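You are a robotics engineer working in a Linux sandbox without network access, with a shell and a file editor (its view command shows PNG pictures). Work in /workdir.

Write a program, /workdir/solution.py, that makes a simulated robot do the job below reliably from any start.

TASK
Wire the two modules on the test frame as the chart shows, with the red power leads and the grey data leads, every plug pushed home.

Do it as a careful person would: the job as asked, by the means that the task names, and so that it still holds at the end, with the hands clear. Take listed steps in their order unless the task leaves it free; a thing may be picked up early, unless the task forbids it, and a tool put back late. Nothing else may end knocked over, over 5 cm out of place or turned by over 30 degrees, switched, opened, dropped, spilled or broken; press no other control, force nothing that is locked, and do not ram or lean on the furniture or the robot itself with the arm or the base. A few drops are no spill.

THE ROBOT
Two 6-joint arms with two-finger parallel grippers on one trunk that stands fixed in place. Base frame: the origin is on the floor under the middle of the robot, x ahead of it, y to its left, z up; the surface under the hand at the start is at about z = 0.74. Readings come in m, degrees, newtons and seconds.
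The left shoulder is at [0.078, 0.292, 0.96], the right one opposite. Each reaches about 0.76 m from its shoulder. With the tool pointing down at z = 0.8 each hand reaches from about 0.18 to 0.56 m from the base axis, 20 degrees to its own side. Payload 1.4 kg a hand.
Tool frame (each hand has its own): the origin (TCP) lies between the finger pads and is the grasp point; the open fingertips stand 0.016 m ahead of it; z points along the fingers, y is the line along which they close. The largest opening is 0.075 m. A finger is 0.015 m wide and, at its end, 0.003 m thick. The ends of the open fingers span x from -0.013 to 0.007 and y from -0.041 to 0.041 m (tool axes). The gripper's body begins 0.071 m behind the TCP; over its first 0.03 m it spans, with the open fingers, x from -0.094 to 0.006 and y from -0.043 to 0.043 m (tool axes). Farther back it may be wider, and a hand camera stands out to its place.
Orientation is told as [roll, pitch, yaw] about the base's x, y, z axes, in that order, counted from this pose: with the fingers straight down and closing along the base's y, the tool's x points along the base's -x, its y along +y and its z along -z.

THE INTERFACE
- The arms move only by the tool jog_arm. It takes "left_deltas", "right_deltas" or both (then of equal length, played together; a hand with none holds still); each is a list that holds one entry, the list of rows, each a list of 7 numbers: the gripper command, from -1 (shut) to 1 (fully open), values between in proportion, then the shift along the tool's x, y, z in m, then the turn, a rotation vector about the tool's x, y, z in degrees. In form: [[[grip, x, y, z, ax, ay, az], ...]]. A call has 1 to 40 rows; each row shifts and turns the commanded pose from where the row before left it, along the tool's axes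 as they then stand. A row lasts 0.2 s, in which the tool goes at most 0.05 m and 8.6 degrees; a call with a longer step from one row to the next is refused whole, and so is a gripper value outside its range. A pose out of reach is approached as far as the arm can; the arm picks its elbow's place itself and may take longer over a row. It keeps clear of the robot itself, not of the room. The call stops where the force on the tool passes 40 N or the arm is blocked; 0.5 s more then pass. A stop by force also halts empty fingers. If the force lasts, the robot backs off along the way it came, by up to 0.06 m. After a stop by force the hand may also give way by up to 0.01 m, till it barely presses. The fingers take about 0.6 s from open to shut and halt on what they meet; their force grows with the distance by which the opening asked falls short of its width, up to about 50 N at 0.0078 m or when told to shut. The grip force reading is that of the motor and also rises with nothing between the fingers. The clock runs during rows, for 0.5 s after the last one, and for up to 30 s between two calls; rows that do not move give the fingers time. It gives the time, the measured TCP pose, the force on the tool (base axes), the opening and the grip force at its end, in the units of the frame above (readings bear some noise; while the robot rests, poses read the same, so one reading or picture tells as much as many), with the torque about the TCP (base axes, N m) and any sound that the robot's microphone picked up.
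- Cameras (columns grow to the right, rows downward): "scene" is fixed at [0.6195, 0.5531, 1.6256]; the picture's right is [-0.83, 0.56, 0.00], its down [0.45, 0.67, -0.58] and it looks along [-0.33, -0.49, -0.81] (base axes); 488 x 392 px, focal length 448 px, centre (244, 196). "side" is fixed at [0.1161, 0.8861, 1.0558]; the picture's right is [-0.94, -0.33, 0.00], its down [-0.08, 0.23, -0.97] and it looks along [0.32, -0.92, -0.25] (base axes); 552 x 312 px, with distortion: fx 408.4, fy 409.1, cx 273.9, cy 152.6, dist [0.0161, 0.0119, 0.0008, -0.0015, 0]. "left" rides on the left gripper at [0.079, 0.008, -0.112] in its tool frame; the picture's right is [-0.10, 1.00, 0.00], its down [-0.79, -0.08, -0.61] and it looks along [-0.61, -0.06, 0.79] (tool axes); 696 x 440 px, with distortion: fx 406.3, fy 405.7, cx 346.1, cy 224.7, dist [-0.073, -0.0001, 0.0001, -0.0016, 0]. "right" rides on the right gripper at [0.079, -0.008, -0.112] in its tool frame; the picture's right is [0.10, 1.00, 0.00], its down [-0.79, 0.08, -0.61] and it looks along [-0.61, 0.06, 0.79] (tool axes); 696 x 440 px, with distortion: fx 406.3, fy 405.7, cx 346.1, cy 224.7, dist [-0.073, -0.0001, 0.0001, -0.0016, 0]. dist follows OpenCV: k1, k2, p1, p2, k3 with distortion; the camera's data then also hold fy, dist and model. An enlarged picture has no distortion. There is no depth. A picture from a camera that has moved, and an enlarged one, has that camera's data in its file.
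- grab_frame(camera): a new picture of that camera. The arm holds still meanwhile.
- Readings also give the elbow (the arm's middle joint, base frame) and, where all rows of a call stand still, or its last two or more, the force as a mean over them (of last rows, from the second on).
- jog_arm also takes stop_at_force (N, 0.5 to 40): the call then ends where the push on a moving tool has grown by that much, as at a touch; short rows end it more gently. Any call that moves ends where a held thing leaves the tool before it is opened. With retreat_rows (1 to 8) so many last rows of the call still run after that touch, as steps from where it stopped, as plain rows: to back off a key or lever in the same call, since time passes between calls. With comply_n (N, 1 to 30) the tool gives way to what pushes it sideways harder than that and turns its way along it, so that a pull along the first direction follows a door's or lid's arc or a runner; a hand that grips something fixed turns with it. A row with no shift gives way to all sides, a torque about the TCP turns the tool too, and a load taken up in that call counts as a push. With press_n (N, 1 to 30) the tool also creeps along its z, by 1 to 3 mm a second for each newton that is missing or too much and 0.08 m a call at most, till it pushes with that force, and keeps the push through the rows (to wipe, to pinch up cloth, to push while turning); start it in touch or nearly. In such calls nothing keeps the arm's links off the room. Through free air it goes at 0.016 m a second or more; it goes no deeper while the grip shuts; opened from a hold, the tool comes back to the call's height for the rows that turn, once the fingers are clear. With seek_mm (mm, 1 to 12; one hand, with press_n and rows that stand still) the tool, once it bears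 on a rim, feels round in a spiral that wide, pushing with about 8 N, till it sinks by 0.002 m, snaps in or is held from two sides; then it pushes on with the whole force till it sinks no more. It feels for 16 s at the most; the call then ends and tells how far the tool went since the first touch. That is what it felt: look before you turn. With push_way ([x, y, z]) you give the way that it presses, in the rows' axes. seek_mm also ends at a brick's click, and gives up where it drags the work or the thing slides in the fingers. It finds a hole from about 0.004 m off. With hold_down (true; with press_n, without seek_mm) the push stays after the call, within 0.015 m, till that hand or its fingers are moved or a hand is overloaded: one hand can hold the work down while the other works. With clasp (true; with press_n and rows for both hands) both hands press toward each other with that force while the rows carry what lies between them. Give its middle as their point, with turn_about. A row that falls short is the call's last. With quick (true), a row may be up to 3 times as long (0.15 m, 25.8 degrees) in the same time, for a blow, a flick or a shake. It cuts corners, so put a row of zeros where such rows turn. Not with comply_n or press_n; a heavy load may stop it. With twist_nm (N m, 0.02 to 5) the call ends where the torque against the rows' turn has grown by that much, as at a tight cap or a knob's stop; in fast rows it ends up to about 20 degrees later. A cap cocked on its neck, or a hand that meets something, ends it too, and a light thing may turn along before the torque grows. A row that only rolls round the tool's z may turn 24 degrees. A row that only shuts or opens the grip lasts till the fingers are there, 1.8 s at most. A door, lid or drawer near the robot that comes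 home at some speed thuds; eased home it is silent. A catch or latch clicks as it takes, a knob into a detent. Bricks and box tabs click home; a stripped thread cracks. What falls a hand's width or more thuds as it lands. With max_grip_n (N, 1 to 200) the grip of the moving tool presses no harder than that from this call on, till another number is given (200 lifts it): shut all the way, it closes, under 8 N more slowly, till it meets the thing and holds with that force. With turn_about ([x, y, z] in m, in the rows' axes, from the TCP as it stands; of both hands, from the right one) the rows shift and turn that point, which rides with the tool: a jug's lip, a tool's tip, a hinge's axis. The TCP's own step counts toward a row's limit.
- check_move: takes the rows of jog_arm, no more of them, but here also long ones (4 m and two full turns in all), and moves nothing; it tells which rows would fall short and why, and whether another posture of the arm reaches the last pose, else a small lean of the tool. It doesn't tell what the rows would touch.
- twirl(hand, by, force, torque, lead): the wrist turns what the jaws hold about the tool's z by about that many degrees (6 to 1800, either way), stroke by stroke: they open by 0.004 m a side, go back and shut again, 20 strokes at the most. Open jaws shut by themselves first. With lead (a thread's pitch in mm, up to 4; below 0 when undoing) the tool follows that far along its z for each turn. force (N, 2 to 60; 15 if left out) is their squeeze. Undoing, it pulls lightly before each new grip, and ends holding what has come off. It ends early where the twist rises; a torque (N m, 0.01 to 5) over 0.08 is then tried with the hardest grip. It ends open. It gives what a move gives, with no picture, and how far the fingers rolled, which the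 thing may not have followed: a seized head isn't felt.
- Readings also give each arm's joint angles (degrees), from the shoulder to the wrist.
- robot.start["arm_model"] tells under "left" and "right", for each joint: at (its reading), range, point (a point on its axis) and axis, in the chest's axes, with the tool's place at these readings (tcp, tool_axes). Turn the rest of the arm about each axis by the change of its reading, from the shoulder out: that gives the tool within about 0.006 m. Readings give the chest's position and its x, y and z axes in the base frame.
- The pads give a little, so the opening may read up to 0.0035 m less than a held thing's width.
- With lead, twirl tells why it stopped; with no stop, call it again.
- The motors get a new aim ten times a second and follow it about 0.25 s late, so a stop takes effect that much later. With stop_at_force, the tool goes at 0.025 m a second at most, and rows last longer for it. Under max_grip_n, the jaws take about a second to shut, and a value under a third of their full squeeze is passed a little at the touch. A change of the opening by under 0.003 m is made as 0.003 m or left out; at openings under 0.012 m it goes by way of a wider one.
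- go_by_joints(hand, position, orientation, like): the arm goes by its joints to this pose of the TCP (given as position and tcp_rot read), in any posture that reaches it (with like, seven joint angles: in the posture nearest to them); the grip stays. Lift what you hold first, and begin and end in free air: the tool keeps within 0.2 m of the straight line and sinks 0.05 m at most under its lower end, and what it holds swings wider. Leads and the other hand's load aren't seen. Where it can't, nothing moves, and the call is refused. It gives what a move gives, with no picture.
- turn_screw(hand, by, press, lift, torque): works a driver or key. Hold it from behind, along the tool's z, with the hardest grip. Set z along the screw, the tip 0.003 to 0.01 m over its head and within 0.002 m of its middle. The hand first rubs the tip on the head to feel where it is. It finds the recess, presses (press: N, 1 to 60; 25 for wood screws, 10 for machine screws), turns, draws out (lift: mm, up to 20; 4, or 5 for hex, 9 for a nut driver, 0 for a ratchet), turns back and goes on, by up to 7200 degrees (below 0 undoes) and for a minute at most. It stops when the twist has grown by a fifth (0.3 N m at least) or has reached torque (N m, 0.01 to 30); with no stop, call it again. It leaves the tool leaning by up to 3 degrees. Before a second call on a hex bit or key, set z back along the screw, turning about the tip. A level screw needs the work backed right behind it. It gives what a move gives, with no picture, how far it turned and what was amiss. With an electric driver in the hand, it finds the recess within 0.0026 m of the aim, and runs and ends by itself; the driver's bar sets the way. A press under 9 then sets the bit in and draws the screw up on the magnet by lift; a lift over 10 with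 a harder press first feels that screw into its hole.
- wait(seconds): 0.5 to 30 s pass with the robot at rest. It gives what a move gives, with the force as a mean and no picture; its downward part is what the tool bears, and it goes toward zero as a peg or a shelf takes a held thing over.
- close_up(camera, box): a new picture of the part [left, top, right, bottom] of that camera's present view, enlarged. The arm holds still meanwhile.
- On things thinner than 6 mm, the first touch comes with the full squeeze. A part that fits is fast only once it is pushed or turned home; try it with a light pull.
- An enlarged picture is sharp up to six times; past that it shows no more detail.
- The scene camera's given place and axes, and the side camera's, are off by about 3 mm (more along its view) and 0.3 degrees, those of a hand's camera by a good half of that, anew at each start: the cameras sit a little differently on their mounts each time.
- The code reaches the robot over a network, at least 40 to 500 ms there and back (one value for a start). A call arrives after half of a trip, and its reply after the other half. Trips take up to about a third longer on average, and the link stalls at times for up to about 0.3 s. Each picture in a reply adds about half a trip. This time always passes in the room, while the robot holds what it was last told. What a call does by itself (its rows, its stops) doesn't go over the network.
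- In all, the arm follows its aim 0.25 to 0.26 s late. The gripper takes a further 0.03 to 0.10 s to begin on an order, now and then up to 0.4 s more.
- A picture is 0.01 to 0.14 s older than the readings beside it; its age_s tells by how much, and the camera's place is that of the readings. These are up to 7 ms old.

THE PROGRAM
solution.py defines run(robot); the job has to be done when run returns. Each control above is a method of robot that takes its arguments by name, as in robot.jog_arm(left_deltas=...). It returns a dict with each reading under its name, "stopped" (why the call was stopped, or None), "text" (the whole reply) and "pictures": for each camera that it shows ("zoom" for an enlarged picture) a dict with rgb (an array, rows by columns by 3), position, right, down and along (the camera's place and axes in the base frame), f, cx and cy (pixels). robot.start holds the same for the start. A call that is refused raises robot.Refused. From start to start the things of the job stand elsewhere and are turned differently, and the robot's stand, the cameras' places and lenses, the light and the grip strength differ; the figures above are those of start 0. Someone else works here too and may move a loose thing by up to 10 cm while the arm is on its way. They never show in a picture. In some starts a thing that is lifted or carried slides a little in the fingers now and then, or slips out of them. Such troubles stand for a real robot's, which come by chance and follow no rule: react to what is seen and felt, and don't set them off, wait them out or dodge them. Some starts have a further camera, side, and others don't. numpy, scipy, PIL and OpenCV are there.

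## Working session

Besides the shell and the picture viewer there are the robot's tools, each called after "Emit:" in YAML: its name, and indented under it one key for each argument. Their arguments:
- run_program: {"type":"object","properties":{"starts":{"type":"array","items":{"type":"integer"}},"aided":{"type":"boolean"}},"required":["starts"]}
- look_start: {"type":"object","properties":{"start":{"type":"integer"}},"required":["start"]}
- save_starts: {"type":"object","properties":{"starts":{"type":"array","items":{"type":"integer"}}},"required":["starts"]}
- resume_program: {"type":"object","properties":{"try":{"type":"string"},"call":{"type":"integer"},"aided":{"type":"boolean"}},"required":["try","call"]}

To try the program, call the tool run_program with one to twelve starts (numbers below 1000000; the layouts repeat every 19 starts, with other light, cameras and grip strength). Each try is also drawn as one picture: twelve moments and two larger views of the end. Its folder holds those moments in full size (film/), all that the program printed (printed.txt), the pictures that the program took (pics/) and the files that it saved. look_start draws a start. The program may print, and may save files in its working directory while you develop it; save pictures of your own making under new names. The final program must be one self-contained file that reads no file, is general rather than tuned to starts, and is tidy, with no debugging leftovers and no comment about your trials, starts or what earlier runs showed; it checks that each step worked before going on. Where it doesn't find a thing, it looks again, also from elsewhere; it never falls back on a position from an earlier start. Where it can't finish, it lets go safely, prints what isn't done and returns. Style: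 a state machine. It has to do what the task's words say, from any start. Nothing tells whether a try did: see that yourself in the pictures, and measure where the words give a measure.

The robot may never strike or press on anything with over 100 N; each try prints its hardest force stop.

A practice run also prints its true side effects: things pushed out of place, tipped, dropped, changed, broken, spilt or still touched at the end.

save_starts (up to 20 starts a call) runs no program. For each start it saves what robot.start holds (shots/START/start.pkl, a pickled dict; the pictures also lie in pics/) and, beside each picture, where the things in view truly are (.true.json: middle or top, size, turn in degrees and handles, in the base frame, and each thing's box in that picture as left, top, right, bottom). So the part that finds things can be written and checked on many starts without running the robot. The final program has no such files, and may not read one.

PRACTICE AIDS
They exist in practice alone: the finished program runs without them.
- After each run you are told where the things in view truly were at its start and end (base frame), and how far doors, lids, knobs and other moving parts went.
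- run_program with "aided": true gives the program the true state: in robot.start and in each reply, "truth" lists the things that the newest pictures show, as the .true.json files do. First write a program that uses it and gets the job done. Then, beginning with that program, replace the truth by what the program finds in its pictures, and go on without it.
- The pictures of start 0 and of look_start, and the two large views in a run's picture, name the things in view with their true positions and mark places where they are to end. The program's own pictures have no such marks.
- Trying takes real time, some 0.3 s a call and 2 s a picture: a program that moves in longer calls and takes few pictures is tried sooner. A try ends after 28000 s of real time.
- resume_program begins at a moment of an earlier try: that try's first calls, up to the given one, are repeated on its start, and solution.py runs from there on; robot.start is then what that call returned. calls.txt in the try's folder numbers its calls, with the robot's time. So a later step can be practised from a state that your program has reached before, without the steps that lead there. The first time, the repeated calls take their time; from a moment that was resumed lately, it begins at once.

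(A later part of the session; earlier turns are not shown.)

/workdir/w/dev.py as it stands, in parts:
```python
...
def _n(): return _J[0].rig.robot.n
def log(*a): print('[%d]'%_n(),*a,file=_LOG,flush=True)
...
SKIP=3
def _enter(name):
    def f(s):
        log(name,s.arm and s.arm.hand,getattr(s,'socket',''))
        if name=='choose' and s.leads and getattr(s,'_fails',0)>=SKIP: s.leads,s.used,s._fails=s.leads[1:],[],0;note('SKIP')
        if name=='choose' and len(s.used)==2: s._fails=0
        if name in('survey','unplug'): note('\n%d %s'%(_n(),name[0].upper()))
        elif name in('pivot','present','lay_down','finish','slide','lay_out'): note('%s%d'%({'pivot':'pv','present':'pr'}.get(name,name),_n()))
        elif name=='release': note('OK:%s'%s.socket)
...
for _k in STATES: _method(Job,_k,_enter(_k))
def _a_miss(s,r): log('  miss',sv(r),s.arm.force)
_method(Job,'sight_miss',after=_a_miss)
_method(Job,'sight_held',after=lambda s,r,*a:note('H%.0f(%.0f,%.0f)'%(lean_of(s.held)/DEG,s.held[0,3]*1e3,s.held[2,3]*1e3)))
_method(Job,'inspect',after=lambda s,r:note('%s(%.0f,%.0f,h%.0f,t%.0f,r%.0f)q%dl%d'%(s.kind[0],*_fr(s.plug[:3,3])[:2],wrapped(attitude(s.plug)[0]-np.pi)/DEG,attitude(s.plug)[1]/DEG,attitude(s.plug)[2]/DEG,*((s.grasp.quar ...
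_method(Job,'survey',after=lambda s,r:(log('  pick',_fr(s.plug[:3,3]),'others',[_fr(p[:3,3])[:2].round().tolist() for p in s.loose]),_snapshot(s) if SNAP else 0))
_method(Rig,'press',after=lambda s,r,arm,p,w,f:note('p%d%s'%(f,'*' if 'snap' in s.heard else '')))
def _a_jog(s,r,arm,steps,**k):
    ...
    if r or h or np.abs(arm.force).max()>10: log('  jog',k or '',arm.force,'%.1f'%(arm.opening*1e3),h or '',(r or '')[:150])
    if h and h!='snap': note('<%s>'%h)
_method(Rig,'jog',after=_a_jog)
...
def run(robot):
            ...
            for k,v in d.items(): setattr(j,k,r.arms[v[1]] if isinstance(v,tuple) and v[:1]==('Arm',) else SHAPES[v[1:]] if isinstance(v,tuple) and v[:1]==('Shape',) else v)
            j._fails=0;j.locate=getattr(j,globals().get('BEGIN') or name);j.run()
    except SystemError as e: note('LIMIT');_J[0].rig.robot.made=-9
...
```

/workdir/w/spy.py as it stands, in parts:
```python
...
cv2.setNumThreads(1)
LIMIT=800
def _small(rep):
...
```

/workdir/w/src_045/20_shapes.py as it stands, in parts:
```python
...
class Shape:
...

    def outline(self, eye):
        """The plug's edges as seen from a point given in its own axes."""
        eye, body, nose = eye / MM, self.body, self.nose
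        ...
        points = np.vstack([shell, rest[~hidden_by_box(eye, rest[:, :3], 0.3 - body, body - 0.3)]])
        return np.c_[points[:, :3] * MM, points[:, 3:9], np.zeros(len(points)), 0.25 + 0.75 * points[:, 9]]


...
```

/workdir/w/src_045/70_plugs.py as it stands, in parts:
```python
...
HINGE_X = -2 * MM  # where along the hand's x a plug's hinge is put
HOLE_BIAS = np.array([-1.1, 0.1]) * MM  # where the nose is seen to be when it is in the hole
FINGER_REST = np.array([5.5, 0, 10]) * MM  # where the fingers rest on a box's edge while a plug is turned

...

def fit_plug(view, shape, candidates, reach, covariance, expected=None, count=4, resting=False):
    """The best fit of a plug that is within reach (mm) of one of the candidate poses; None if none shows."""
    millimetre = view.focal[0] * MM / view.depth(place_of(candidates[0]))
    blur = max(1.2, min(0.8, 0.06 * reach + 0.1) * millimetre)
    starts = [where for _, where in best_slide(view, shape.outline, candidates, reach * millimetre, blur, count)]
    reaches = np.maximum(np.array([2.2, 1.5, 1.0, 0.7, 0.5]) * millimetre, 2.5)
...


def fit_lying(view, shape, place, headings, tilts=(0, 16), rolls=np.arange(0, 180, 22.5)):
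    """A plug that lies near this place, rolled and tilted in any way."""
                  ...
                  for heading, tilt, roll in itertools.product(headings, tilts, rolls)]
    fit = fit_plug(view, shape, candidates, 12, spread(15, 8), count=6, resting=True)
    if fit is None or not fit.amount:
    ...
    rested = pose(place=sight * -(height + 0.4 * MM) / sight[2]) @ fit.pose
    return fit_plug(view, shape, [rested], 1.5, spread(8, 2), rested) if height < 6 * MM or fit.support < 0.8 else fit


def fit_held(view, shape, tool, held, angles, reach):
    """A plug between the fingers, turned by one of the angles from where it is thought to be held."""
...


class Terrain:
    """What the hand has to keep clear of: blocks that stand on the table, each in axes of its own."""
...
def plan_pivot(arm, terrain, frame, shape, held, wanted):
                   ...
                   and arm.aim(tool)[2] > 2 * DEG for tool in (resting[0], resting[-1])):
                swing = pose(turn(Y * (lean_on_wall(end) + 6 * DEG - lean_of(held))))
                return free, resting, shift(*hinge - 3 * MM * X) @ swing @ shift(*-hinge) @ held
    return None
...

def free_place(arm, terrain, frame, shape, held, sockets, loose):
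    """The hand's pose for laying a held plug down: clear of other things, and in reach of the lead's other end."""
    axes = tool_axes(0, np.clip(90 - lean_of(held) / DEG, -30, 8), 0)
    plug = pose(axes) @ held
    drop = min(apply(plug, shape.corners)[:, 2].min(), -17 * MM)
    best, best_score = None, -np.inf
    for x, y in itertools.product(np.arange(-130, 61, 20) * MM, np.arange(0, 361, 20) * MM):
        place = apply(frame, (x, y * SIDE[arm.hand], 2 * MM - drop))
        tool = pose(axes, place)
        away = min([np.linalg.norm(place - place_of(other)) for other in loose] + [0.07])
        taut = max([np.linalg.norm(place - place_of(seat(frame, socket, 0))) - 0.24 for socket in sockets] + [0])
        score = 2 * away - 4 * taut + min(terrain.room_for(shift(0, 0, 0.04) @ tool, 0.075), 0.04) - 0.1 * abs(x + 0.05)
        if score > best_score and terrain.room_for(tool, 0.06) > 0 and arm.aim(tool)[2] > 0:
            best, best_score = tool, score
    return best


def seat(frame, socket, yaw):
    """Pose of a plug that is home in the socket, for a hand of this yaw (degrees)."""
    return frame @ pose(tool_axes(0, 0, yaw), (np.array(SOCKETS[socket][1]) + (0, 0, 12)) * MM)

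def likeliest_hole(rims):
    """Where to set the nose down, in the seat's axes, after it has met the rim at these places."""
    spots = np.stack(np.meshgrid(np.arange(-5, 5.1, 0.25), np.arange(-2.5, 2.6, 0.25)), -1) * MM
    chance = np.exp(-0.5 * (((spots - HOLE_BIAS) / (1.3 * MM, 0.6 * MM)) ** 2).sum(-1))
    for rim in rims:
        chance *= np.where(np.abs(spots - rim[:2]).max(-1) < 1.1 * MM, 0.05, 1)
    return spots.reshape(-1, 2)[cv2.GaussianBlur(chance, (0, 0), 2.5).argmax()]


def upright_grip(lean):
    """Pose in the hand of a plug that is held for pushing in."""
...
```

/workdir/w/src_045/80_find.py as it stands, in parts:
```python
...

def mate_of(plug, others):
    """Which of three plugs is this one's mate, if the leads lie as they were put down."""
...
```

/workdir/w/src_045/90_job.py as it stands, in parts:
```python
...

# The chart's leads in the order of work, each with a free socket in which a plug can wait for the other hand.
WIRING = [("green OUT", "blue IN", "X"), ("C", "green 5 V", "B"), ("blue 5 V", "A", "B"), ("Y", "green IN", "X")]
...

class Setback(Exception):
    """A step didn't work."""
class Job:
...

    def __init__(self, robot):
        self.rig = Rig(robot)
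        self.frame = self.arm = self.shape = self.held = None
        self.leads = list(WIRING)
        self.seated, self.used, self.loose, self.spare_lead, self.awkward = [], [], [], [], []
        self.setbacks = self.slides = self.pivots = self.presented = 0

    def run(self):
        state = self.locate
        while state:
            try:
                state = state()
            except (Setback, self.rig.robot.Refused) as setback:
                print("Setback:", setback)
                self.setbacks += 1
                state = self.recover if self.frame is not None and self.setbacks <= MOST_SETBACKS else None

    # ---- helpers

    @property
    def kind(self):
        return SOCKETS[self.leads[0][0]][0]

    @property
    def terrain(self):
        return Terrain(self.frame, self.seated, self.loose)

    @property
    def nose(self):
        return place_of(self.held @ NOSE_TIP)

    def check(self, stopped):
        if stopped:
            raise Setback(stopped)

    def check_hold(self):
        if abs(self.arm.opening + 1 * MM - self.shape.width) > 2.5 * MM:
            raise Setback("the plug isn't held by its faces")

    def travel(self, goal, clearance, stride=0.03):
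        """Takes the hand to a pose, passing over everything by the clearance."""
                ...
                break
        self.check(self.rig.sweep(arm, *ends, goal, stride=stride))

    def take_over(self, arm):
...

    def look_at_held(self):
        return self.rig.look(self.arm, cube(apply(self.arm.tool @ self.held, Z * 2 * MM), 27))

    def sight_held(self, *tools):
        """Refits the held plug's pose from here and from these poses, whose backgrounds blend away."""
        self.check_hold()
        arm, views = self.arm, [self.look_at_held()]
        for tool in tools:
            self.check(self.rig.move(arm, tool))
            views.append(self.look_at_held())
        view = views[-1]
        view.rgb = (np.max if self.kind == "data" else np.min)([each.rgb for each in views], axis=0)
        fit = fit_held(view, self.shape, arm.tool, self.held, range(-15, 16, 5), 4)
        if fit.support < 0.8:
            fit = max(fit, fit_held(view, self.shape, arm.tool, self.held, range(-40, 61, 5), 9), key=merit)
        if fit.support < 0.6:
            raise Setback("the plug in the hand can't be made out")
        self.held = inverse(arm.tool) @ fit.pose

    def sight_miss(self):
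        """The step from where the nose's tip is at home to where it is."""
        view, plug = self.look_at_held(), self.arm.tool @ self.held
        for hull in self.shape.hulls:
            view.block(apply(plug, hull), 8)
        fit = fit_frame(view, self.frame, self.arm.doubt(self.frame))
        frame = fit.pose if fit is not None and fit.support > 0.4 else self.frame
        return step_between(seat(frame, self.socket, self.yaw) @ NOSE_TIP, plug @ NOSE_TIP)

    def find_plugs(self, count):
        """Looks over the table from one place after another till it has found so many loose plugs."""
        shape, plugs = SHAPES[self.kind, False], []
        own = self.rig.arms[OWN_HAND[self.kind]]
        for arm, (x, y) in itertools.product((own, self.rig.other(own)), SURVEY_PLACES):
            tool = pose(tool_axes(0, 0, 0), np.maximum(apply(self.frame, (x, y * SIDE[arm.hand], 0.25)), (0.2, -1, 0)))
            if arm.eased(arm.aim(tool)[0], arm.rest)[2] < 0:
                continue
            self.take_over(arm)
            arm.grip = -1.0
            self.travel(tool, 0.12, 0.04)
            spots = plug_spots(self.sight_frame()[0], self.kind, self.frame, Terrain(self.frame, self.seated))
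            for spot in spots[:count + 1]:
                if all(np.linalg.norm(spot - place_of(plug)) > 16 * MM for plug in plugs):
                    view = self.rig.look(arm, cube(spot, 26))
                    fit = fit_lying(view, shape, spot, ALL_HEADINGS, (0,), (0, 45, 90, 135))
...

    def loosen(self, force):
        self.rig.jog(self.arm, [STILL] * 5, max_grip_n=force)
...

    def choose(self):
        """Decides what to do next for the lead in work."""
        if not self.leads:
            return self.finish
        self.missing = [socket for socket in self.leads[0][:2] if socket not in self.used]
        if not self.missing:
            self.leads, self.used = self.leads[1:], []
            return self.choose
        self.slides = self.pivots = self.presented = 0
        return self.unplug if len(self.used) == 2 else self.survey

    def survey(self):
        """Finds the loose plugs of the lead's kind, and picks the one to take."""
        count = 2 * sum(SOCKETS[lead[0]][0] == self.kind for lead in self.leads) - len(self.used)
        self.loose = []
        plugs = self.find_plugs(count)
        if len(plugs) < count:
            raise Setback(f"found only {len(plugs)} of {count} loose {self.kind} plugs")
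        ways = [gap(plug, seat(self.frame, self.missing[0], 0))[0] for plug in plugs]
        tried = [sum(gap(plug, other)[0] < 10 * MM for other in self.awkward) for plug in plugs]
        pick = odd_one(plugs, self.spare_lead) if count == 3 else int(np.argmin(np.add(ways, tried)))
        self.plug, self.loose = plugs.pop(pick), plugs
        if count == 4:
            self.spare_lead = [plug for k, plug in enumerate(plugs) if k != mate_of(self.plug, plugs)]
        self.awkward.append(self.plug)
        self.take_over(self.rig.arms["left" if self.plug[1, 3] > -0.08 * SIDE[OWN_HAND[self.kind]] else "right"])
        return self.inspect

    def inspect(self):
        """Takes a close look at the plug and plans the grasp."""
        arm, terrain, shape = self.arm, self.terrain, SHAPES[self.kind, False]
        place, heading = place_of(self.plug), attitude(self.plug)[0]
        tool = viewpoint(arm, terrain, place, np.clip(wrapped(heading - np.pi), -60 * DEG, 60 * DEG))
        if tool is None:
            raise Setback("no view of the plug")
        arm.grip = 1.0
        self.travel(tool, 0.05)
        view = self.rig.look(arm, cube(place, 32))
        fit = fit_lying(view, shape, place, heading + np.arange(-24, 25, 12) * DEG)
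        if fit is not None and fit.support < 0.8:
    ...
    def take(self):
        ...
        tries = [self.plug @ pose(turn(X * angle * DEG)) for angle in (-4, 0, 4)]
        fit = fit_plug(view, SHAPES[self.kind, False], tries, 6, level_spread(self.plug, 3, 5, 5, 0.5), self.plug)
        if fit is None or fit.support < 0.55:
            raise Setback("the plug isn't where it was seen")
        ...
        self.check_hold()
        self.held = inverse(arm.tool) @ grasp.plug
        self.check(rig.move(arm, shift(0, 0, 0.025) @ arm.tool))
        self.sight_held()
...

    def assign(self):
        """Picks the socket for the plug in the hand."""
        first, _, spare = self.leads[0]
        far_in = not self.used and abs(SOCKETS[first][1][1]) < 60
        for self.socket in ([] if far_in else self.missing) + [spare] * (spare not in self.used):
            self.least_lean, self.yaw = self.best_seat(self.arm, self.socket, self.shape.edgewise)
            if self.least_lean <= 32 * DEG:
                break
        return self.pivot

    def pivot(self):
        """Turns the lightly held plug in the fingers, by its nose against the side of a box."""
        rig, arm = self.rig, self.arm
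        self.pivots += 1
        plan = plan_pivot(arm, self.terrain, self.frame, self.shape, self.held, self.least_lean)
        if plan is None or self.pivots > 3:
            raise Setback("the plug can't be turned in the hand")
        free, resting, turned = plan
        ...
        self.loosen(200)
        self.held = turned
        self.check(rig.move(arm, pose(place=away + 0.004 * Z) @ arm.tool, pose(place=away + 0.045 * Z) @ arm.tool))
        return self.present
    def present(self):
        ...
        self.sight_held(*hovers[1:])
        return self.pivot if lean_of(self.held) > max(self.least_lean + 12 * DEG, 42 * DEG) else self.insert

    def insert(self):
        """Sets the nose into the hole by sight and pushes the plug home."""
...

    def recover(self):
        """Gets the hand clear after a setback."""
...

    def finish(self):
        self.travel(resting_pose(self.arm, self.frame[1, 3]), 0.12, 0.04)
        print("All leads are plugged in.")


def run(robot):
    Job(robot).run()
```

```bash
cd /workdir && python3 - <<'E'
import re
def sub(path,old,new,count=1):
    s=open(path).read();assert s.count(old)>=1,(path,old);assert count!=1 or s.count(old)==1,(path,old,s.count(old));open(path,'w').write(s.replace(old,new))
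P='src/20_shapes.py'
sub(P,'''    def outline(self, eye):
        """The plug's edges as seen from a point given in its own axes."""''','''    def outline(self, eye, contrast=0):
        """The plug's edges as seen from a point given in its own axes; the contrast is that of its rim."""''')
sub(P,'''        return np.c_[points[:, :3] * MM, points[:, 3:9], np.zeros(len(points)), 0.25 + 0.75 * points[:, 9]]''',
'''        rim = points[:, 9]
        return np.c_[points[:, :3] * MM, points[:, 3:9], contrast * rim * (points[:, 2] > -11.9), 0.25 + 0.75 * rim]''')
P='src/70_plugs.py'
sub(P,'''HOLE_BIAS = np.array([-1.1, 0.1]) * MM  # where the nose is seen to be when it is in the hole
''','''PIVOT_SLIP = {"power": (2, 0, 1.8), "data": (2, 0, -1.9)}  # how a plug shifts in the fingers as it is turned (mm)
''')
sub(P,'''def fit_plug(view, shape, candidates, reach, covariance, expected=None, count=4, resting=False):
    """The best fit of a plug that is within reach (mm) of one of the candidate poses; None if none shows."""''',
'''def fit_plug(view, outline, candidates, reach, covariance, expected=None, count=4, resting=False):
    """The best fit of a plug that is within reach (mm) of one of the candidate poses; None if none shows."""''')
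s=open(P).read()
a=s.index('def fit_plug');b=s.index('def fit_lying')
s=s[:a]+s[a:b].replace('shape.outline','outline')+s[b:]
s=s.replace('fit_plug(view, shape, candidates, 12','fit_plug(view, shape.outline, candidates, 12')
s=s.replace('''    return fit_plug(view, shape, [rested], 1.5, spread(8, 2), rested) if height < 6 * MM or fit.support < 0.8 else fit
''','''    if height < 6 * MM or fit.support < 0.8:
        return fit_plug(view, shape.outline, [rested], 1.5, spread(8, 2), rested)
    return fit
''')
a=s.index('def fit_held');b=s.index('class Terrain')
s=s[:a]+'''def fit_held(view, outline, tool, held, play):
    """A plug between the fingers, near where it is thought to be held.

    The play tells how far it may be off: in lean (degrees), across the line of sight and along it (mm).
    """
    turning, sliding, sinking = play
    centred = pose(turn(Y * lean_of(held)), held[:3, 3] * (1, 0, 1))
    sight = unit((centred[:3, 3] - apply(inverse(tool), view.eye)) * (1, 0, 1))
    axes = adjoint(pose(centred[:3, :3].T @ np.c_[np.cross(Y, sight), Y, sight]))
    covariance = axes @ spread((1.5, turning, 1.5), (sliding, 1, sinking)) @ axes.T
    steps = int(np.ceil(turning / 3))
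    candidates = [tool @ pose(place=sight * depth * MM) @ centred @ pose(turn(Y * 5 * step * DEG))
                  for step in range(-steps, steps + 1) for depth in ((-sinking, 0, sinking) if sinking > 3 else (0,))]
    return fit_plug(view, outline, candidates, 2 * sliding + 1, covariance, tool @ centred)


'''+s[b:]
s=s.replace('''                swing = pose(turn(Y * (lean_on_wall(end) + 6 * DEG - lean_of(held))))
                return free, resting, shift(*hinge - 3 * MM * X) @ swing @ shift(*-hinge) @ held''',
'''                swing = pose(turn(Y * (lean_on_wall(end) - lean_of(held))), hinge + np.array(PIVOT_SLIP[shape.kind]) * MM)
                return free, resting, swing @ shift(*-hinge) @ held''')
a=s.index('def likeliest_hole');b=s.index('def upright_grip')
s=s[:a]+'''def likeliest_hole(rims):
    """Where to set the nose down, in the seat's axes, after it has met the rim at these places."""
    spots = np.stack(np.meshgrid(np.arange(-4, 4.1, 0.2), np.arange(-2, 2.05, 0.1)), -1) * MM
    chance = np.exp(-0.5 * ((spots / (0.9 * MM, 0.4 * MM)) ** 2).sum(-1))
    for rim in rims:
        chance *= np.where((np.abs(spots - rim[:2]) < (0.9 * MM, 0.45 * MM)).all(-1), 0.03, 1)
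    return spots.reshape(-1, 2)[cv2.GaussianBlur(chance, (0, 0), 2.5).argmax()]


'''+s[b:]
a=s.index('def free_place');b=s.index('def seat(')
s=s[:a]+'''def free_place(arm, terrain, frame, shape, held, sockets, loose):
    """The hand's pose for laying a held plug down: clear of other things, and in reach of the lead's other end."""
    best, best_score = None, -np.inf
    for pitch in {np.clip(90 - lean_of(held) / DEG, -30, most) for most in (30, 8)}:
        axes = tool_axes(0, pitch, 0)
        drop = min(apply(pose(axes) @ held, shape.corners)[:, 2].min(), -17 * MM)
        for x, y in itertools.product(np.arange(-130, 61, 20) * MM, np.arange(0, 361, 20) * MM):
            place = apply(frame, (x, y * SIDE[arm.hand], 2 * MM - drop))
            tool = pose(axes, place)
            away = min([np.linalg.norm(place - place_of(other)) for other in loose] + [0.07])
            taut = max([np.linalg.norm(place - place_of(seat(frame, socket, 0))) - 0.24 for socket in sockets] + [0])
            room = min(terrain.room_for(shift(0, 0, 0.04) @ tool, 0.075), 0.04)
            score = 2 * away - 4 * taut + room - 0.1 * abs(x + 0.05) + 0.001 * pitch
            if score > best_score and terrain.room_for(tool, 0.06) > 0 and arm.aim(tool)[2] > 0:
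                best, best_score = tool, score
    return best


'''+s[b:]
open(P,'w').write(s)
E
```

```text
(no output)
```

```bash
cd /workdir && python3 - <<'E'
P='src/80_find.py'
s=open(P).read()
a=s.index('def mate_of')
s=s[:a]+'''def loose_end(plugs, before, count):
    """Which plug belongs to the lead that has one end plugged in; None if that can't be told.

    There should be count plugs. That lead has been dragged since they lay at the poses before,
    while the plugs of an untouched lead still lie side by side.
    """
    moved = [min([gap(plug, other)[0] / MM for other in before] + [30]) for plug in plugs]
    if len(plugs) == 3:
        return int(np.argmin([min(unlike_a_pair(plugs[k - 1], plugs[k - 2]), 30) - moved[k] / 4 for k in range(3)]))
    ends = [k for k in range(len(plugs)) if count == 1 or moved[k] == 30]
    return ends[0] if len(ends) == 1 else None


def open_spot(frame, side, loose):
    """A place on the table, on this side of the test frame and away from it and from the loose plugs."""
    spots = apply(frame, [(x, side * y, 0) for x in (-0.08, -0.04) for y in (0.3, 0.33, 0.27, 0.36, 0.24, 0.39)])
    return max(spots, key=lambda spot: min([np.linalg.norm(spot - place_of(plug)) for plug in loose] + [0.08]))


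def fit_seated(view, kind, home):
    """A plug that stands in the socket, at home or above it."""
    tries = [shift(0, 0, height * MM) @ home for height in (0, 2, 4, 6)]
    covariance = spread(1, (0.2, 0.2, 3))
    reaches = np.maximum(np.array([1.5, 1.0, 0.7, 0.5]) * view.focal[0] * MM / view.depth(place_of(home)), 2.5)
    return max((Fit(view, SHAPES[kind, False].outline, start, covariance, reaches) for start in tries), key=merit)

'''
open(P,'w').write(s)

P='src/90_job.py'
s=open(P).read()
def sub(old,new):
    global s
    assert s.count(old)==1,(old,s.count(old));s=s.replace(old,new)
def between(a,b,new):
    global s
    i=s.index(a);j=s.index(b,i);s=s[:i]+new+s[j:]
between("# The chart's leads","class Setback",'''# The chart's leads, in the order of work.
WIRING = [("green OUT", "blue IN"), ("C", "green 5 V"), ("blue 5 V", "A"), ("Y", "green IN")]
SPARES = {"power": ("A", "B"), "data": ("X", "Y")}  # sockets in which a plug can wait, while they are free
OWN_HAND = {"power": "left", "data": "right"}
CONTRAST = {"power": -1, "data": 1}  # white plugs are brighter than what is behind them, black ones darker
NOSE_TIP = shift(0, 0, 20 * MM)
RIM = 7.8 * MM  # how far from home a nose is that stands on its socket's rim
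PIVOT_GRIP, LIGHT_PUSH, FIRM_PUSHES = 4, 3, (30, 38, 38)  # newtons
# How far a held plug may be from where it is thought to be (see fit_held).
PLAY = {"taken": (4, 2, 0.7), "turned": (8, 2.5, 1.2), "unplugged": (2, 1, 0.3), "seen": (6, 2, 1), "slipped": (36, 7, 6)}
MOST_SETBACKS = 16
CALIBRATION_POSES = [((0, 0, 0), (-0.05, 0.04, 0.22)), ((0, 20, 0), (-0.04, 0.1, 0.12)),
                     ((0, -45, 0), (-0.02, 0.08, 0.12)), ((0, -45, 0), (0, -0.06, 0.12)),
                     ((0, 10, -40), (-0.02, 0.1, 0.16)), ((0, 0, 30), (-0.02, -0.05, 0.15))]
SURVEY_POSES = [(0, (-0.05, 0.27, 0.25)), (10, (-0.14, 0.2, 0.23)), (0, (0.03, 0.31, 0.25)), (7, (-0.12, 0.36, 0.23))]


''')
between("    def __init__(self, robot):","    @property\n    def terrain",'''    def __init__(self, robot):
        self.rig = Rig(robot)
        self.frame = self.arm = self.shape = self.held = None
        self.lead, self.plugged = WIRING[0], {}
        self.loose, self.awkward, self.pressed_again = [], [], []
        self.setbacks = self.surveys = self.pops = 0
        self.calibrated = self.verified = False

    def run(self):
        state = self.locate
        while state:
            try:
                state = state()
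            except (Setback, self.rig.robot.Refused) as setback:
                print("Setback:", setback)
                self.setbacks += 1
                state = self.recover if self.setbacks <= MOST_SETBACKS + 3 else None
        for first, second in self.open_leads:
            print(f"Not done: the lead from {first} to {second}.")
        if not self.open_leads:
            print("All leads are plugged in." if self.verified else "Not done: the last check of the plugs.")

    # ---- helpers

    @property
    def open_leads(self):
        return [lead for lead in WIRING if any(self.plugged.get(socket) != lead for socket in lead)]

    @property
    def used(self):
        """The sockets that the lead in work is plugged into."""
        return [socket for socket, lead in self.plugged.items() if lead == self.lead]

    @property
    def missing(self):
        return [socket for socket in self.lead if socket not in self.plugged]

    @property
    def kind(self):
        return SOCKETS[self.lead[0]][0]

''')
s=s.replace('self.seated','self.plugged')
sub('''    def check(self, stopped):''','''    @property
    def miss(self):
        """The step from where the nose's tip is at home, as last seen, to where it is."""
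        return step_between(self.home, self.arm.tool @ self.held @ NOSE_TIP)

    def check(self, stopped):''')
sub('''        self.check(self.rig.sweep(arm, *ends, goal, stride=stride))
''','''        self.check(self.rig.sweep(arm, ends[0], *self.over_other_end(*ends), ends[1], goal, stride=stride))
        if gap(arm.tool, goal)[0] > 0.04:
            raise Setback("the hand doesn't get to its place")

    def over_other_end(self, start, goal):
        """Where a held plug has to pass high over its lead's other end, so that the cable can't wind round the hand."""
        poses = []
        for socket in self.used if self.held is not None else ():
            end = place_of(seat(self.frame, socket, 0))
            if (start[1, 3] - end[1]) * (goal[1, 3] - end[1]) < 0:
                x = min((start[0, 3] + goal[0, 3]) / 2, end[0] - 0.04)
                poses = [pose(tool[:3, :3], (x, end[1] + 0.05 * np.sign(tool[1, 3] - end[1]), TABLE_Z + 0.2))
                         for tool in (start, goal)]
        return poses
''')
between("    def look_at_held(self):","    def find_plugs",'''    def look_at_held(self):
        return self.rig.look(self.arm, cube(apply(self.arm.tool @ self.held, Z * 2 * MM), 28))

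    def sight_held(self, *tools):
        """Refits the held plug's pose from here and from these poses, whose backgrounds blend away."""
        self.check_hold()
        arm, views, contrast = self.arm, [self.look_at_held()], CONTRAST[self.kind]
        for tool in tools:
            self.check(self.rig.move(arm, tool))
            views.append(self.look_at_held())
        view = views[-1]
        view.rgb = (np.max if contrast > 0 else np.min)([each.rgb for each in views], axis=0)
        outline = functools.partial(self.shape.outline, contrast=contrast * bool(tools))
        fit = fit_held(view, outline, arm.tool, self.held, self.play)
        if fit is not None and fit.support < 0.85:
            slipped = fit_held(view, outline, arm.tool, self.held, PLAY["slipped"])
            fit = fit if merit(fit) > 0.8 * merit(slipped) else slipped
        if fit is None or fit.support < 0.6:
            raise Setback("the plug in the hand can't be made out")
        self.held, self.play = inverse(arm.tool) @ fit.pose, PLAY["seen"]

    def sight_socket(self):
        """Looks past the held plug for where its nose's tip is at home."""
        view = self.look_at_held()
        for hull in self.shape.hulls:
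            view.block(apply(self.arm.tool @ self.held, hull), 8)
        fit = fit_frame(view, self.frame, self.arm.doubt(self.frame))
        if fit is not None and fit.support > 0.4:
            self.home = seat(fit.pose, self.socket, self.yaw) @ NOSE_TIP

    def is_over(self, spot, slack=1.0):
        return (np.abs(self.miss[3:5] - spot) < np.array([0.4, 0.2]) * MM * slack).all()

    def hover(self, spot):
        """Brings the nose's tip just over a spot of the socket, always from the same side for the joints' friction."""
        arm, tip = self.arm, self.home @ shift(*spot, -RIM - 3.5 * MM)
        in_hand = inverse(self.held @ NOSE_TIP)
        reading = arm.aim(tip @ in_hand, arm.joints)[0]
        easing = arm.eased(reading, arm.joints)[0][:3, :3] @ reading[:3, :3].T
        tool = pose(easing @ tip[:3, :3], place_of(tip)) @ in_hand
        for _ in range(5):
            self.check(self.rig.move(arm, shift(-2 * MM, 2.5 * MM, 5 * MM) @ tool, tool, stride=0.003))
            if self.is_over(spot):
                break

    def set_down(self, height):
        """Lowers the nose lightly toward this height over home; gives the height at which it is seen to rest."""
        self.rig.press(self.arm, self.nose, -self.miss[5] - height, LIGHT_PUSH)
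        self.sight_socket()
        return -self.miss[5]

    def settle_on_rim(self):
        """Moves the held plug's pose along the line of sight till its nose stands on the rim."""
        sight = unit(self.nose - self.arm.mount[:3, 3])
        sinking = (inverse(self.home) @ self.arm.tool)[2, :3] @ sight
        self.held = pose(place=sight * (-RIM - self.miss[5]) / sinking) @ self.held

    def push_home(self):
        """Pushes a plug whose nose is in the hole, harder till it snaps in; gives whether it did."""
        for force in FIRM_PUSHES:
            if not self.snapped:
                self.rig.press(self.arm, self.nose, max(0.0, -self.miss[5] - 4 * MM), force)
        return self.snapped

    def sight_seated(self, socket):
        """How far the plug in a socket stands over its home, as this hand's camera sees it; None if none shows."""
        home = seat(self.frame, socket, 0)
        view = self.rig.look(self.arm, cube(place_of(home), 40))
        blocked = view.blocked.copy()
        for other in self.plugged:
            view.block(apply(seat(self.frame, other, 0), box_corners(-8, 8, -14, 14, -24, 12)), 4)
        frame = fit_frame(view, self.frame, self.arm.doubt(self.frame))
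        if frame is None or frame.support < 0.4:
            return None
        view.blocked, home = blocked, seat(frame.pose, socket, 0)
        fit = fit_seated(view, SOCKETS[socket][0], home)
        return -step_between(home, fit.pose)[5] if fit.support > 0.6 else None

''')
sub('''    def check(self, stopped):''','''    @property
    def snapped(self):
        return self.rig.heard.count("snap") > self.snaps

    def check(self, stopped):''')
sub('''        for arm, (x, y) in itertools.product((own, self.rig.other(own)), SURVEY_PLACES):
            tool = pose(tool_axes(0, 0, 0), np.maximum(apply(self.frame, (x, y * SIDE[arm.hand], 0.25)), (0.2, -1, 0)))
            if arm.eased(arm.aim(tool)[0], arm.rest)[2] < 0:
''','''        for arm, (pitch, place) in itertools.product((own, self.rig.other(own)), SURVEY_POSES):
            place = apply(self.frame, np.multiply(place, (1, SIDE[arm.hand], 1)))
            tool = pose(tool_axes(0, pitch, 0), (max(place[0], 0.22), *place[1:]))
            if arm.eased(arm.aim(tool)[0], arm.rest)[2] < 0:
''')
sub('''                self.sight_frame()
        return self.choose
''','''                self.sight_frame()
        self.calibrated = True
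        return self.choose
''')
between("    def choose(self):","    def inspect(self):",'''    def choose(self):
        """Decides what to do next."""
        self.slides = self.pivots = self.presented = 0
        if self.setbacks > MOST_SETBACKS or self.verified:
            return self.finish
        if not self.calibrated:
            return self.locate
        if not self.open_leads or self.rig.heard.count("pop") > self.pops:
            return self.verify
        if self.lead not in self.open_leads:
            self.lead = self.open_leads[0]
        if len(self.used) < 2:
            return self.survey
        self.source, self.socket = min(itertools.product(self.used, self.missing),
                                       key=lambda way: gap(*(seat(self.frame, socket, 0) for socket in way))[0])
        return self.grip

    def survey(self):
        """Finds the loose plugs of the lead's kind, and picks the one to take."""
        count = 4 - sum(SOCKETS[socket][0] == self.kind for socket in self.plugged)
        before, self.loose = self.loose, []
        self.loose = plugs = self.find_plugs(count)
        self.surveys += 1
        if self.used:
            pick = loose_end(plugs, before, count)
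            if pick is None or self.surveys > 3:
                self.source, self.socket = self.used[0], None
                return self.grip
        elif plugs:
            pick = int(np.argmin([gap(plug, seat(self.frame, self.lead[0], 0))[0]
                                  + sum(gap(plug, other)[0] < 10 * MM for other in self.awkward) for plug in plugs]))
        else:
            raise Setback(f"no loose {self.kind} plug is to be seen")
        self.plug = plugs.pop(pick)
        self.awkward.append(self.plug)
        self.take_over(self.rig.arms["left" if self.plug[1, 3] > -0.08 * SIDE[OWN_HAND[self.kind]] else "right"])
        return self.inspect

''')
sub('''        fit = fit_plug(view, SHAPES[self.kind, False], tries, 6, level_spread(self.plug, 3, 5, 5, 0.5), self.plug)
''','''        outline = SHAPES[self.kind, False].outline
        fit = fit_plug(view, outline, tries, 6, level_spread(self.plug, 3, 5, 5, 0.5), self.plug)
''')
sub('''        self.held = inverse(arm.tool) @ grasp.plug
''','''        self.held, self.play = inverse(arm.tool) @ grasp.plug, PLAY["taken"]
''')
between("    def assign(self):","    def pivot(self):",'''    def assign(self):
        """Picks the socket for the plug in the hand.

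        A lead's first plug goes to a socket on the hand's own side, so that the other one isn't dragged up to
        the test frame. Where the hand doesn't reach the chart's socket, the plug waits in a spare one.
        """
        sockets = self.missing[::-1] if self.used else self.missing
        sockets += [socket for socket in SPARES[self.kind] if socket not in self.plugged]
        if not self.used:
            sockets.sort(key=lambda socket: SOCKETS[socket][1][1] * SIDE[self.arm.hand] < 60)
        for self.socket in sockets:
            self.least_lean, self.yaw = self.best_seat(self.arm, self.socket, self.shape.edgewise)
            if self.least_lean <= 32 * DEG:
                return self.pivot if self.leans_too_far() else self.present
        raise Setback("the hand reaches no socket for its plug")

''')
sub('''    def loosen(self, force):''','''    def leans_too_far(self):
        return lean_of(self.held) > max(self.least_lean + 12 * DEG, 42 * DEG)

    def loosen(self, force):''')
sub('''self.held, self.least_lean)
        if plan is None''','''self.held, max(self.least_lean, 16 * DEG) + 2 * DEG)
        if plan is None''')
sub("        self.held = turned\n","        self.held, self.play = turned, PLAY[\"turned\"]\n")
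sub("return self.pivot if lean_of(self.held) > max(self.least_lean + 12 * DEG, 42 * DEG) else self.insert","return self.pivot if self.leans_too_far() else self.feel")
between("    def insert(self):","    def recover(self):",'''    def feel(self):
        """Sets the nose on the rim beside the hole, which tells how far from the camera it is."""
        self.home, self.snaps = seat(self.frame, self.socket, self.yaw) @ NOSE_TIP, self.rig.heard.count("snap")
        tool = self.home @ shift(6 * MM, 0, -RIM - 5 * MM) @ inverse(self.held @ NOSE_TIP)
        self.check(self.rig.move(self.arm, tool, stride=0.004))
        height = self.set_down(0)
        if abs(height - RIM) < 5 * MM:
            self.settle_on_rim()
            return self.insert
        self.play = PLAY["slipped"]
        self.check(self.rig.move(self.arm, shift(0, 0, 0.012) @ self.arm.tool, stride=0.004))
        return self.present

    def insert(self):
        """Sets the nose into the hole by sight and pushes the plug home."""
        rims = []
        for _ in range(6):
            spot = likeliest_hole(rims)
            for _ in range(3):
                self.hover(spot)
                self.sight_socket()
                if self.is_over(spot, 1.5):
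                    break
            height = self.set_down(2.5 * MM)
            if height < RIM - 1.3 * MM or self.snapped:
                if self.push_home():
                    return self.release
                break
            if height > RIM + 2.5 * MM:
                break
            self.settle_on_rim()
            rims.append(self.miss[3:])
        self.check(self.rig.move(self.arm, shift(0, 0, 0.012) @ self.arm.tool, stride=0.003))
        return self.present

    def release(self):
        """Lets go of the seated plug and draws back from it, going aside where its cable holds the hand."""
        rig, arm = self.rig, self.arm
        self.plugged[self.socket], self.held, self.surveys = self.lead, None, 0
        rig.set_opening(arm, self.shape.width + 16 * MM)
        back = unit(arm.tool[:3, 0] * (1, 1, 0))
        low = pose(place=0.035 * (back + Z)) @ arm.tool
        self.check(rig.move(arm, pose(place=0.01 * (back + Z)) @ arm.tool, low))
        away = np.sign(sum(SOCKETS[self.socket][1][1] - SOCKETS[socket][1][1] for socket in self.used) or 1) * Y
        for aside in (0 * Y, 0.09 * away, 0.09 * back, -0.09 * away):
            if aside.any():
                rig.move(arm, shift(0, 0, 0.02) @ low, pose(place=aside + 0.02 * Z) @ low, stop_at_force=25)
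            if not rig.move(arm, pose(place=aside + 0.02 * back + 0.11 * Z) @ low, stride=0.005, stop_at_force=20):
                break
        return self.choose

    def grip(self):
        """Closes the fingers on the plug in the source socket, with the hand that best reaches where it has to go."""
        rig, sockets = self.rig, {self.source, self.socket or self.source}
        leans = {hand: max(self.best_seat(arm, socket, False)[0] for socket in sockets) for hand, arm in rig.arms.items()}
        arm = rig.arms[min(leans, key=lambda hand: leans[hand] - SOCKETS[self.source][1][1] * MM * SIDE[hand] / 4)]
        self.take_over(arm)
        self.least_lean, self.shape, self.yaw = leans[arm.hand], SHAPES[self.kind, False], 0
        home = seat(self.frame, self.source, 0)
        tool = home @ inverse(upright_grip(max(self.least_lean + 3 * DEG, 20 * DEG)))
        arm.grip = float((self.shape.width + 16 * MM) / 0.0375 - 1)
        self.travel(shift(-0.03, 0, 0.012) @ tool, 0.06)
        self.sight_frame()
        self.check(rig.move(arm, shift(0, 0, 0.002) @ tool, stride=0.006))
        self.check(rig.move(arm, tool))
        rig.set_opening(arm, 0, max_grip_n=200)
        if arm.opening < 8 * MM:
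            del self.plugged[self.source]
        self.check_hold()
        self.in_socket = inverse(arm.tool) @ home
        return self.press_again if self.socket == self.source else self.unplug

    def press_again(self):
        """Pushes home a plug that has been pulled at."""
        self.pressed_again.append(self.socket)
        self.rig.press(self.arm, place_of(self.in_socket @ NOSE_TIP), 0, FIRM_PUSHES[0])
        return self.release

    def unplug(self):
        """Pulls the gripped plug out of its socket."""
        rig, arm = self.rig, self.arm
        start, pops = arm.tool, rig.heard.count("pop")
        rig.move(arm, shift(0, 0, 0.03) @ start, stride=0.003)
        self.check_hold()
        if gap(start, arm.tool)[0] < 15 * MM and rig.heard.count("pop") == pops:
            raise Setback("the plug doesn't come out")
        self.pops += rig.heard.count("pop") > pops
        self.held, self.play = self.in_socket, PLAY["unplugged"]
        del self.plugged[self.source]
        return self.present if self.socket else self.lay_out

    def lay_out(self):
        """Lifts the held plug till its lead hangs free, and lays the other end down on the open table."""
        rig, arm, axes = self.rig, self.arm, tool_axes(0, -30, 0)
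        spot = open_spot(self.frame, SIDE[arm.hand], self.loose)
        self.check(rig.move(arm, shift(0, 0, 0.06) @ arm.tool))
        self.check(rig.sweep(arm, pose(axes, (min(arm.tool[0, 3], 0.4), arm.tool[1, 3], TABLE_Z + 0.42)),
                             pose(axes, spot + (-0.05, 0, 0.42)), stride=0.015))
        rig.robot.wait(seconds=3)
        self.check(rig.sweep(arm, pose(axes, spot + (-0.05, 0, 0.26)), pose(axes, spot + (0.1, 0, 0.12)), stride=0.01))
        return self.assign

    def verify(self):
        """Looks whether every plug that was pushed in is still home."""
        self.pops = self.rig.heard.count("pop")
        for socket in sorted(self.plugged, key=lambda socket: SOCKETS[socket][1][1] * SIDE[self.arm.hand] < 0):
            x, y, _ = np.array(SOCKETS[socket][1]) * MM
            self.take_over(self.rig.arms["left" if y > 0 else "right"])
            self.arm.grip = -1.0
            for aside in (0.05, -0.05):
                self.travel(self.frame @ pose(tool_axes(0, -10, 0), (x - 0.09, y + aside * np.sign(y), 0.2)), 0.1, 0.04)
                height = self.sight_seated(socket)
                if height is not None and height < 0.7 * MM:
                    break
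            else:
                if self.pressed_again.count(socket) < (1 if height is None else 2):
                    self.lead, self.source, self.socket = self.plugged[socket], socket, socket
                    self.pops = -1
                    return self.grip
        self.verified = not self.open_leads
        return self.choose

''')
between("    def finish(self):","def run(robot)",'''    def finish(self):
        """Takes the hand away from the work."""
        if self.frame is not None:
            self.travel(resting_pose(self.arm, self.frame[1, 3]), 0.12, 0.04)


''')
open(P,'w').write(s)
E
w/build.sh
```

```text
(no output)
```

```bash
cd /workdir && python3 - <<'E'
P='src/90_job.py'
s=open(P).read()
def sub(old,new):
    global s
    assert s.count(old)==1,(old,s.count(old));s=s.replace(old,new)
sub('''        self.pops = self.rig.heard.count("pop")
        for socket in sorted''','''        for socket in sorted''')
sub('''                    self.pops = -1
''','')
sub('''        self.verified = not self.open_leads
''','''        self.pops, self.verified = self.rig.heard.count("pop"), not self.open_leads
''')
open(P,'w').write(s)
P='w/dev.py'
s=open(P).read()
sub("if name=='choose' and s.leads and getattr(s,'_fails',0)>=SKIP: s.leads,s.used,s._fails=s.leads[1:],[],0;note('SKIP')\n        if name=='choose' and len(s.used)==2: s._fails=0\n        ","")
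sub("if name in('survey','unplug'):","if name in('survey','grip','verify'):")
sub("'slide','lay_out')","'slide','lay_out','press_again')")
sub("def _a_miss(s,r): log('  miss',sv(r),s.arm.force)\n_method(Job,'sight_miss',after=_a_miss)\n","""def _true_height(s,socket):
    h=seat(s.frame,socket,0)[:3,3];T=[t for t in s.rig.robot.truth if 'plug' in t['name']]
    if not T: return ''
    t=min(T,key=lambda t:np.linalg.norm(np.array(t['centre'])-h));return '%.0f'%(t['centre'][2]*1e3-SOCKETS[socket][1][2]-753)
_method(Job,'sight_socket',after=lambda s,r:log('  miss',sv(s.miss),s.arm.force,'true h',_true_height(s,s.socket)))
_method(Job,'hover',after=lambda s,r,spot:log('  hover',spot*1e3,sv(s.miss)))
_method(Job,'set_down',after=lambda s,r,h:note('[%s%.1f|%s]'%('%.1f,%.1f,'%tuple(s.miss[3:5]*1e3) if h else 'f',r*1e3,_true_height(s,s.socket))))
_method(Job,'sight_seated',after=lambda s,r,k:(note('%s=%s|%s'%(k,None if r is None else '%.1f'%(r*1e3),_true_height(s,k))),log('  seated',k,r)))
_wrap('fit_seated',lambda f,t,v,k,h:(log('  seated fit',sv(step_between(h,f.pose)),'%.2f'%f.support),dots(v,f,name='%03d'%_n(),text='seated %.2f'%f.support)))
""")
sub("_method(Rig,'press',after=lambda s,r,arm,p,w,f:note('p%d%s'%(f,'*' if 'snap' in s.heard else '')))","_method(Rig,'press',after=lambda s,r,arm,p,w,f:f>9 and note('p%d'%f))")
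sub("    if h and h!='snap': note('<%s>'%h)","    if h: note('*' if h=='snap' else '<%s>'%h)\n    if r and k.get('stop_at_force',0)>15: note('<held %d>'%_n())")
sub("j._fails=0;","j._fails=0;j.pops=j.snaps=0;")
open(P,'w').write(s)
E
sed -i 's/^LIMIT=800/LIMIT=1300/' w/spy.py
cat > w/x1.py <<'E'
WIRING[:]=[WIRING[1]]
E
EXTRA=w/x1.py w/b
```

```text
(no output)
```

Emit:
run_program:
  starts: [16,18,8]
  aided: true

```text
start 16: the program ran to its end; ended at 1783 s after 1301 calls; force stops 0; side effects: tw red1 a is still touched; tw red1 is still touched; picture: runs/046_start16/film.png
truly, at the start (base frame, m): red power lead middle [0.36, 0.154, 0.743]; power plug middle [0.262, 0.217, 0.746], turned -113.0 degrees; power plug middle [0.246, 0.178, 0.746], turned -113.0 degrees; red power lead middle [0.341, 0.09, 0.745]; power plug middle [0.24, 0.049, 0.746], turned -69.0 degrees; power plug middle [0.255, 0.01, 0.746], turned -69.0 degrees; grey data lead middle [0.383, -0.34, 0.743]; data plug middle [0.271, -0.31, 0.746], turned -95.0 degrees; data plug middle [0.268, -0.352, 0.746], turned -95.0 degrees; grey data lead middle [0.431, -0.473, 0.743]; data plug middle [0.317, -0.452, 0.746], turned -90.0 degrees; data plug middle [0.317, -0.494, 0.746], turned -90.0 degrees; relay middle [0.355, 0.395, 0.752], turned -89.0 degrees; wiring chart middle [0.695, 0.027, 0.873], turned -83.0 degrees
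truly, at the end (base frame, m): red power lead middle [0.361, 0.164, 0.743]; power plug middle [0.262, 0.225, 0.746], turned -106.0 degrees; power plug middle [0.246, 0.178, 0.746], turned -112.0 degrees; red power lead middle [0.434, -0.043, 0.81]; power plug middle [0.373, -0.082, 0.803], turned -90.0 degrees; power plug middle [0.372, 0.013, 0.793], turned -91.0 degrees; grey data lead middle [0.383, -0.34, 0.743]; data plug middle [0.271, -0.31, 0.746], turned -95.0 degrees; data plug middle [0.268, -0.352, 0.746], turned -95.0 degrees; grey data lead middle [0.431, -0.473, 0.743]; data plug middle [0.317, -0.452, 0.746], turned -90.0 degrees; data plug middle [0.317, -0.494, 0.746], turned -90.0 degrees; wiring chart middle [0.695, 0.027, 0.873], turned -83.0 degrees
Setback: the plug isn't where it was seen
Setback: the plug doesn't go in

start 18: the program ran to its end; ended at 871 s after 598 calls; force stops 0; side effects: none; picture: runs/046_start18/film.png
truly, at the start (base frame, m): red power lead middle [0.518, 0.297, 0.743]; power plug middle [0.414, 0.347, 0.746], turned -105.0 degrees; power plug middle [0.403, 0.307, 0.746], turned -105.0 degrees; red power lead middle [0.424, 0.128, 0.744]; power plug middle [0.318, 0.109, 0.746], turned -84.0 degrees; power plug middle [0.322, 0.067, 0.746], turned -84.0 degrees; grey data lead middle [0.439, -0.258, 0.743]; data plug middle [0.325, -0.228, 0.746], turned -89.0 degrees; data plug middle [0.326, -0.27, 0.746], turned -89.0 degrees; grey data lead middle [0.512, -0.433, 0.743]; data plug middle [0.397, -0.413, 0.746], turned -89.0 degrees; data plug middle [0.398, -0.455, 0.746], turned -89.0 degrees; relay middle [0.405, 0.445, 0.752], turned -89.0 degrees
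truly, at the end (base frame, m): red power lead middle [0.518, 0.297, 0.743]; power plug middle [0.414, 0.347, 0.746], turned -105.0 degrees; power plug middle [0.403, 0.307, 0.746], turned -105.0 degrees; red power lead middle [0.53, -0.055, 0.82]; power plug middle [0.522, -0.142, 0.789], turned -90.0 degrees; power plug middle [0.422, -0.033, 0.793], turned -90.0 degrees; grey data lead middle [0.439, -0.258, 0.743]; data plug middle [0.325, -0.228, 0.746], turned -89.0 degrees; data plug middle [0.326, -0.27, 0.746], turned -89.0 degrees; grey data lead middle [0.512, -0.433, 0.743]; data plug middle [0.397, -0.413, 0.746], turned -89.0 degrees; data plug middle [0.398, -0.455, 0.746], turned -89.0 degrees; fuse middle [0.325, 0.495, 0.752], turned -87.0 degrees; relay middle [0.405, 0.445, 0.752], turned -89.0 degrees; fuse middle [0.325, 0.55, 0.752], turned -91.0 degrees; receiver card middle [0.405, 0.52, 0.749], turned -94.0 degrees
All leads are plugged in.

start 8: the program ran to its end; ended at 390 s after 210 calls; force stops 0; side effects: none; picture: runs/046_start8/film.png
truly, at the start (base frame, m): red power lead middle [0.364, 0.458, 0.743]; power plug middle [0.257, 0.413, 0.746], turned -57.0 degrees; power plug middle [0.281, 0.378, 0.746], turned -57.0 degrees; red power lead middle [0.308, 0.26, 0.743]; power plug middle [0.192, 0.256, 0.746], turned -78.0 degrees; power plug middle [0.201, 0.215, 0.746], turned -78.0 degrees; grey data lead middle [0.306, -0.192, 0.743]; data plug middle [0.189, -0.187, 0.746], turned -106.0 degrees; grey data lead middle [0.423, -0.313, 0.743]; data plug middle [0.329, -0.244, 0.746], turned -116.0 degrees; data plug middle [0.311, -0.282, 0.746], turned -116.0 degrees; wiring chart middle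 [0.673, 0.108, 0.873], turned -98.0 degrees; relay middle [0.305, 0.545, 0.752], turned -89.0 degrees
truly, at the end (base frame, m): red power lead middle [0.364, 0.458, 0.743]; power plug middle [0.257, 0.413, 0.746], turned -57.0 degrees; power plug middle [0.281, 0.378, 0.746], turned -57.0 degrees; red power lead middle [0.421, 0.037, 0.811]; power plug middle [0.422, -0.042, 0.789], turned -89.0 degrees; power plug middle [0.322, 0.067, 0.793], turned -90.0 degrees; grey data lead middle [0.306, -0.192, 0.743]; data plug middle [0.201, -0.146, 0.746], turned -106.0 degrees; data plug middle [0.189, -0.187, 0.746], turned -106.0 degrees; grey data lead middle [0.423, -0.313, 0.743]; data plug middle [0.329, -0.244, 0.746], turned -116.0 degrees; data plug middle [0.311, -0.282, 0.746], turned -116.0 degrees; relay middle [0.305, 0.545, 0.752], turned -89.0 degrees; fuse middle [0.225, 0.595, 0.752], turned -87.0 degrees; hub board middle [0.385, 0.625, 0.75], turned -87.0 degrees
Setback: the plug in the hand can't be made out
All leads are plugged in.
```

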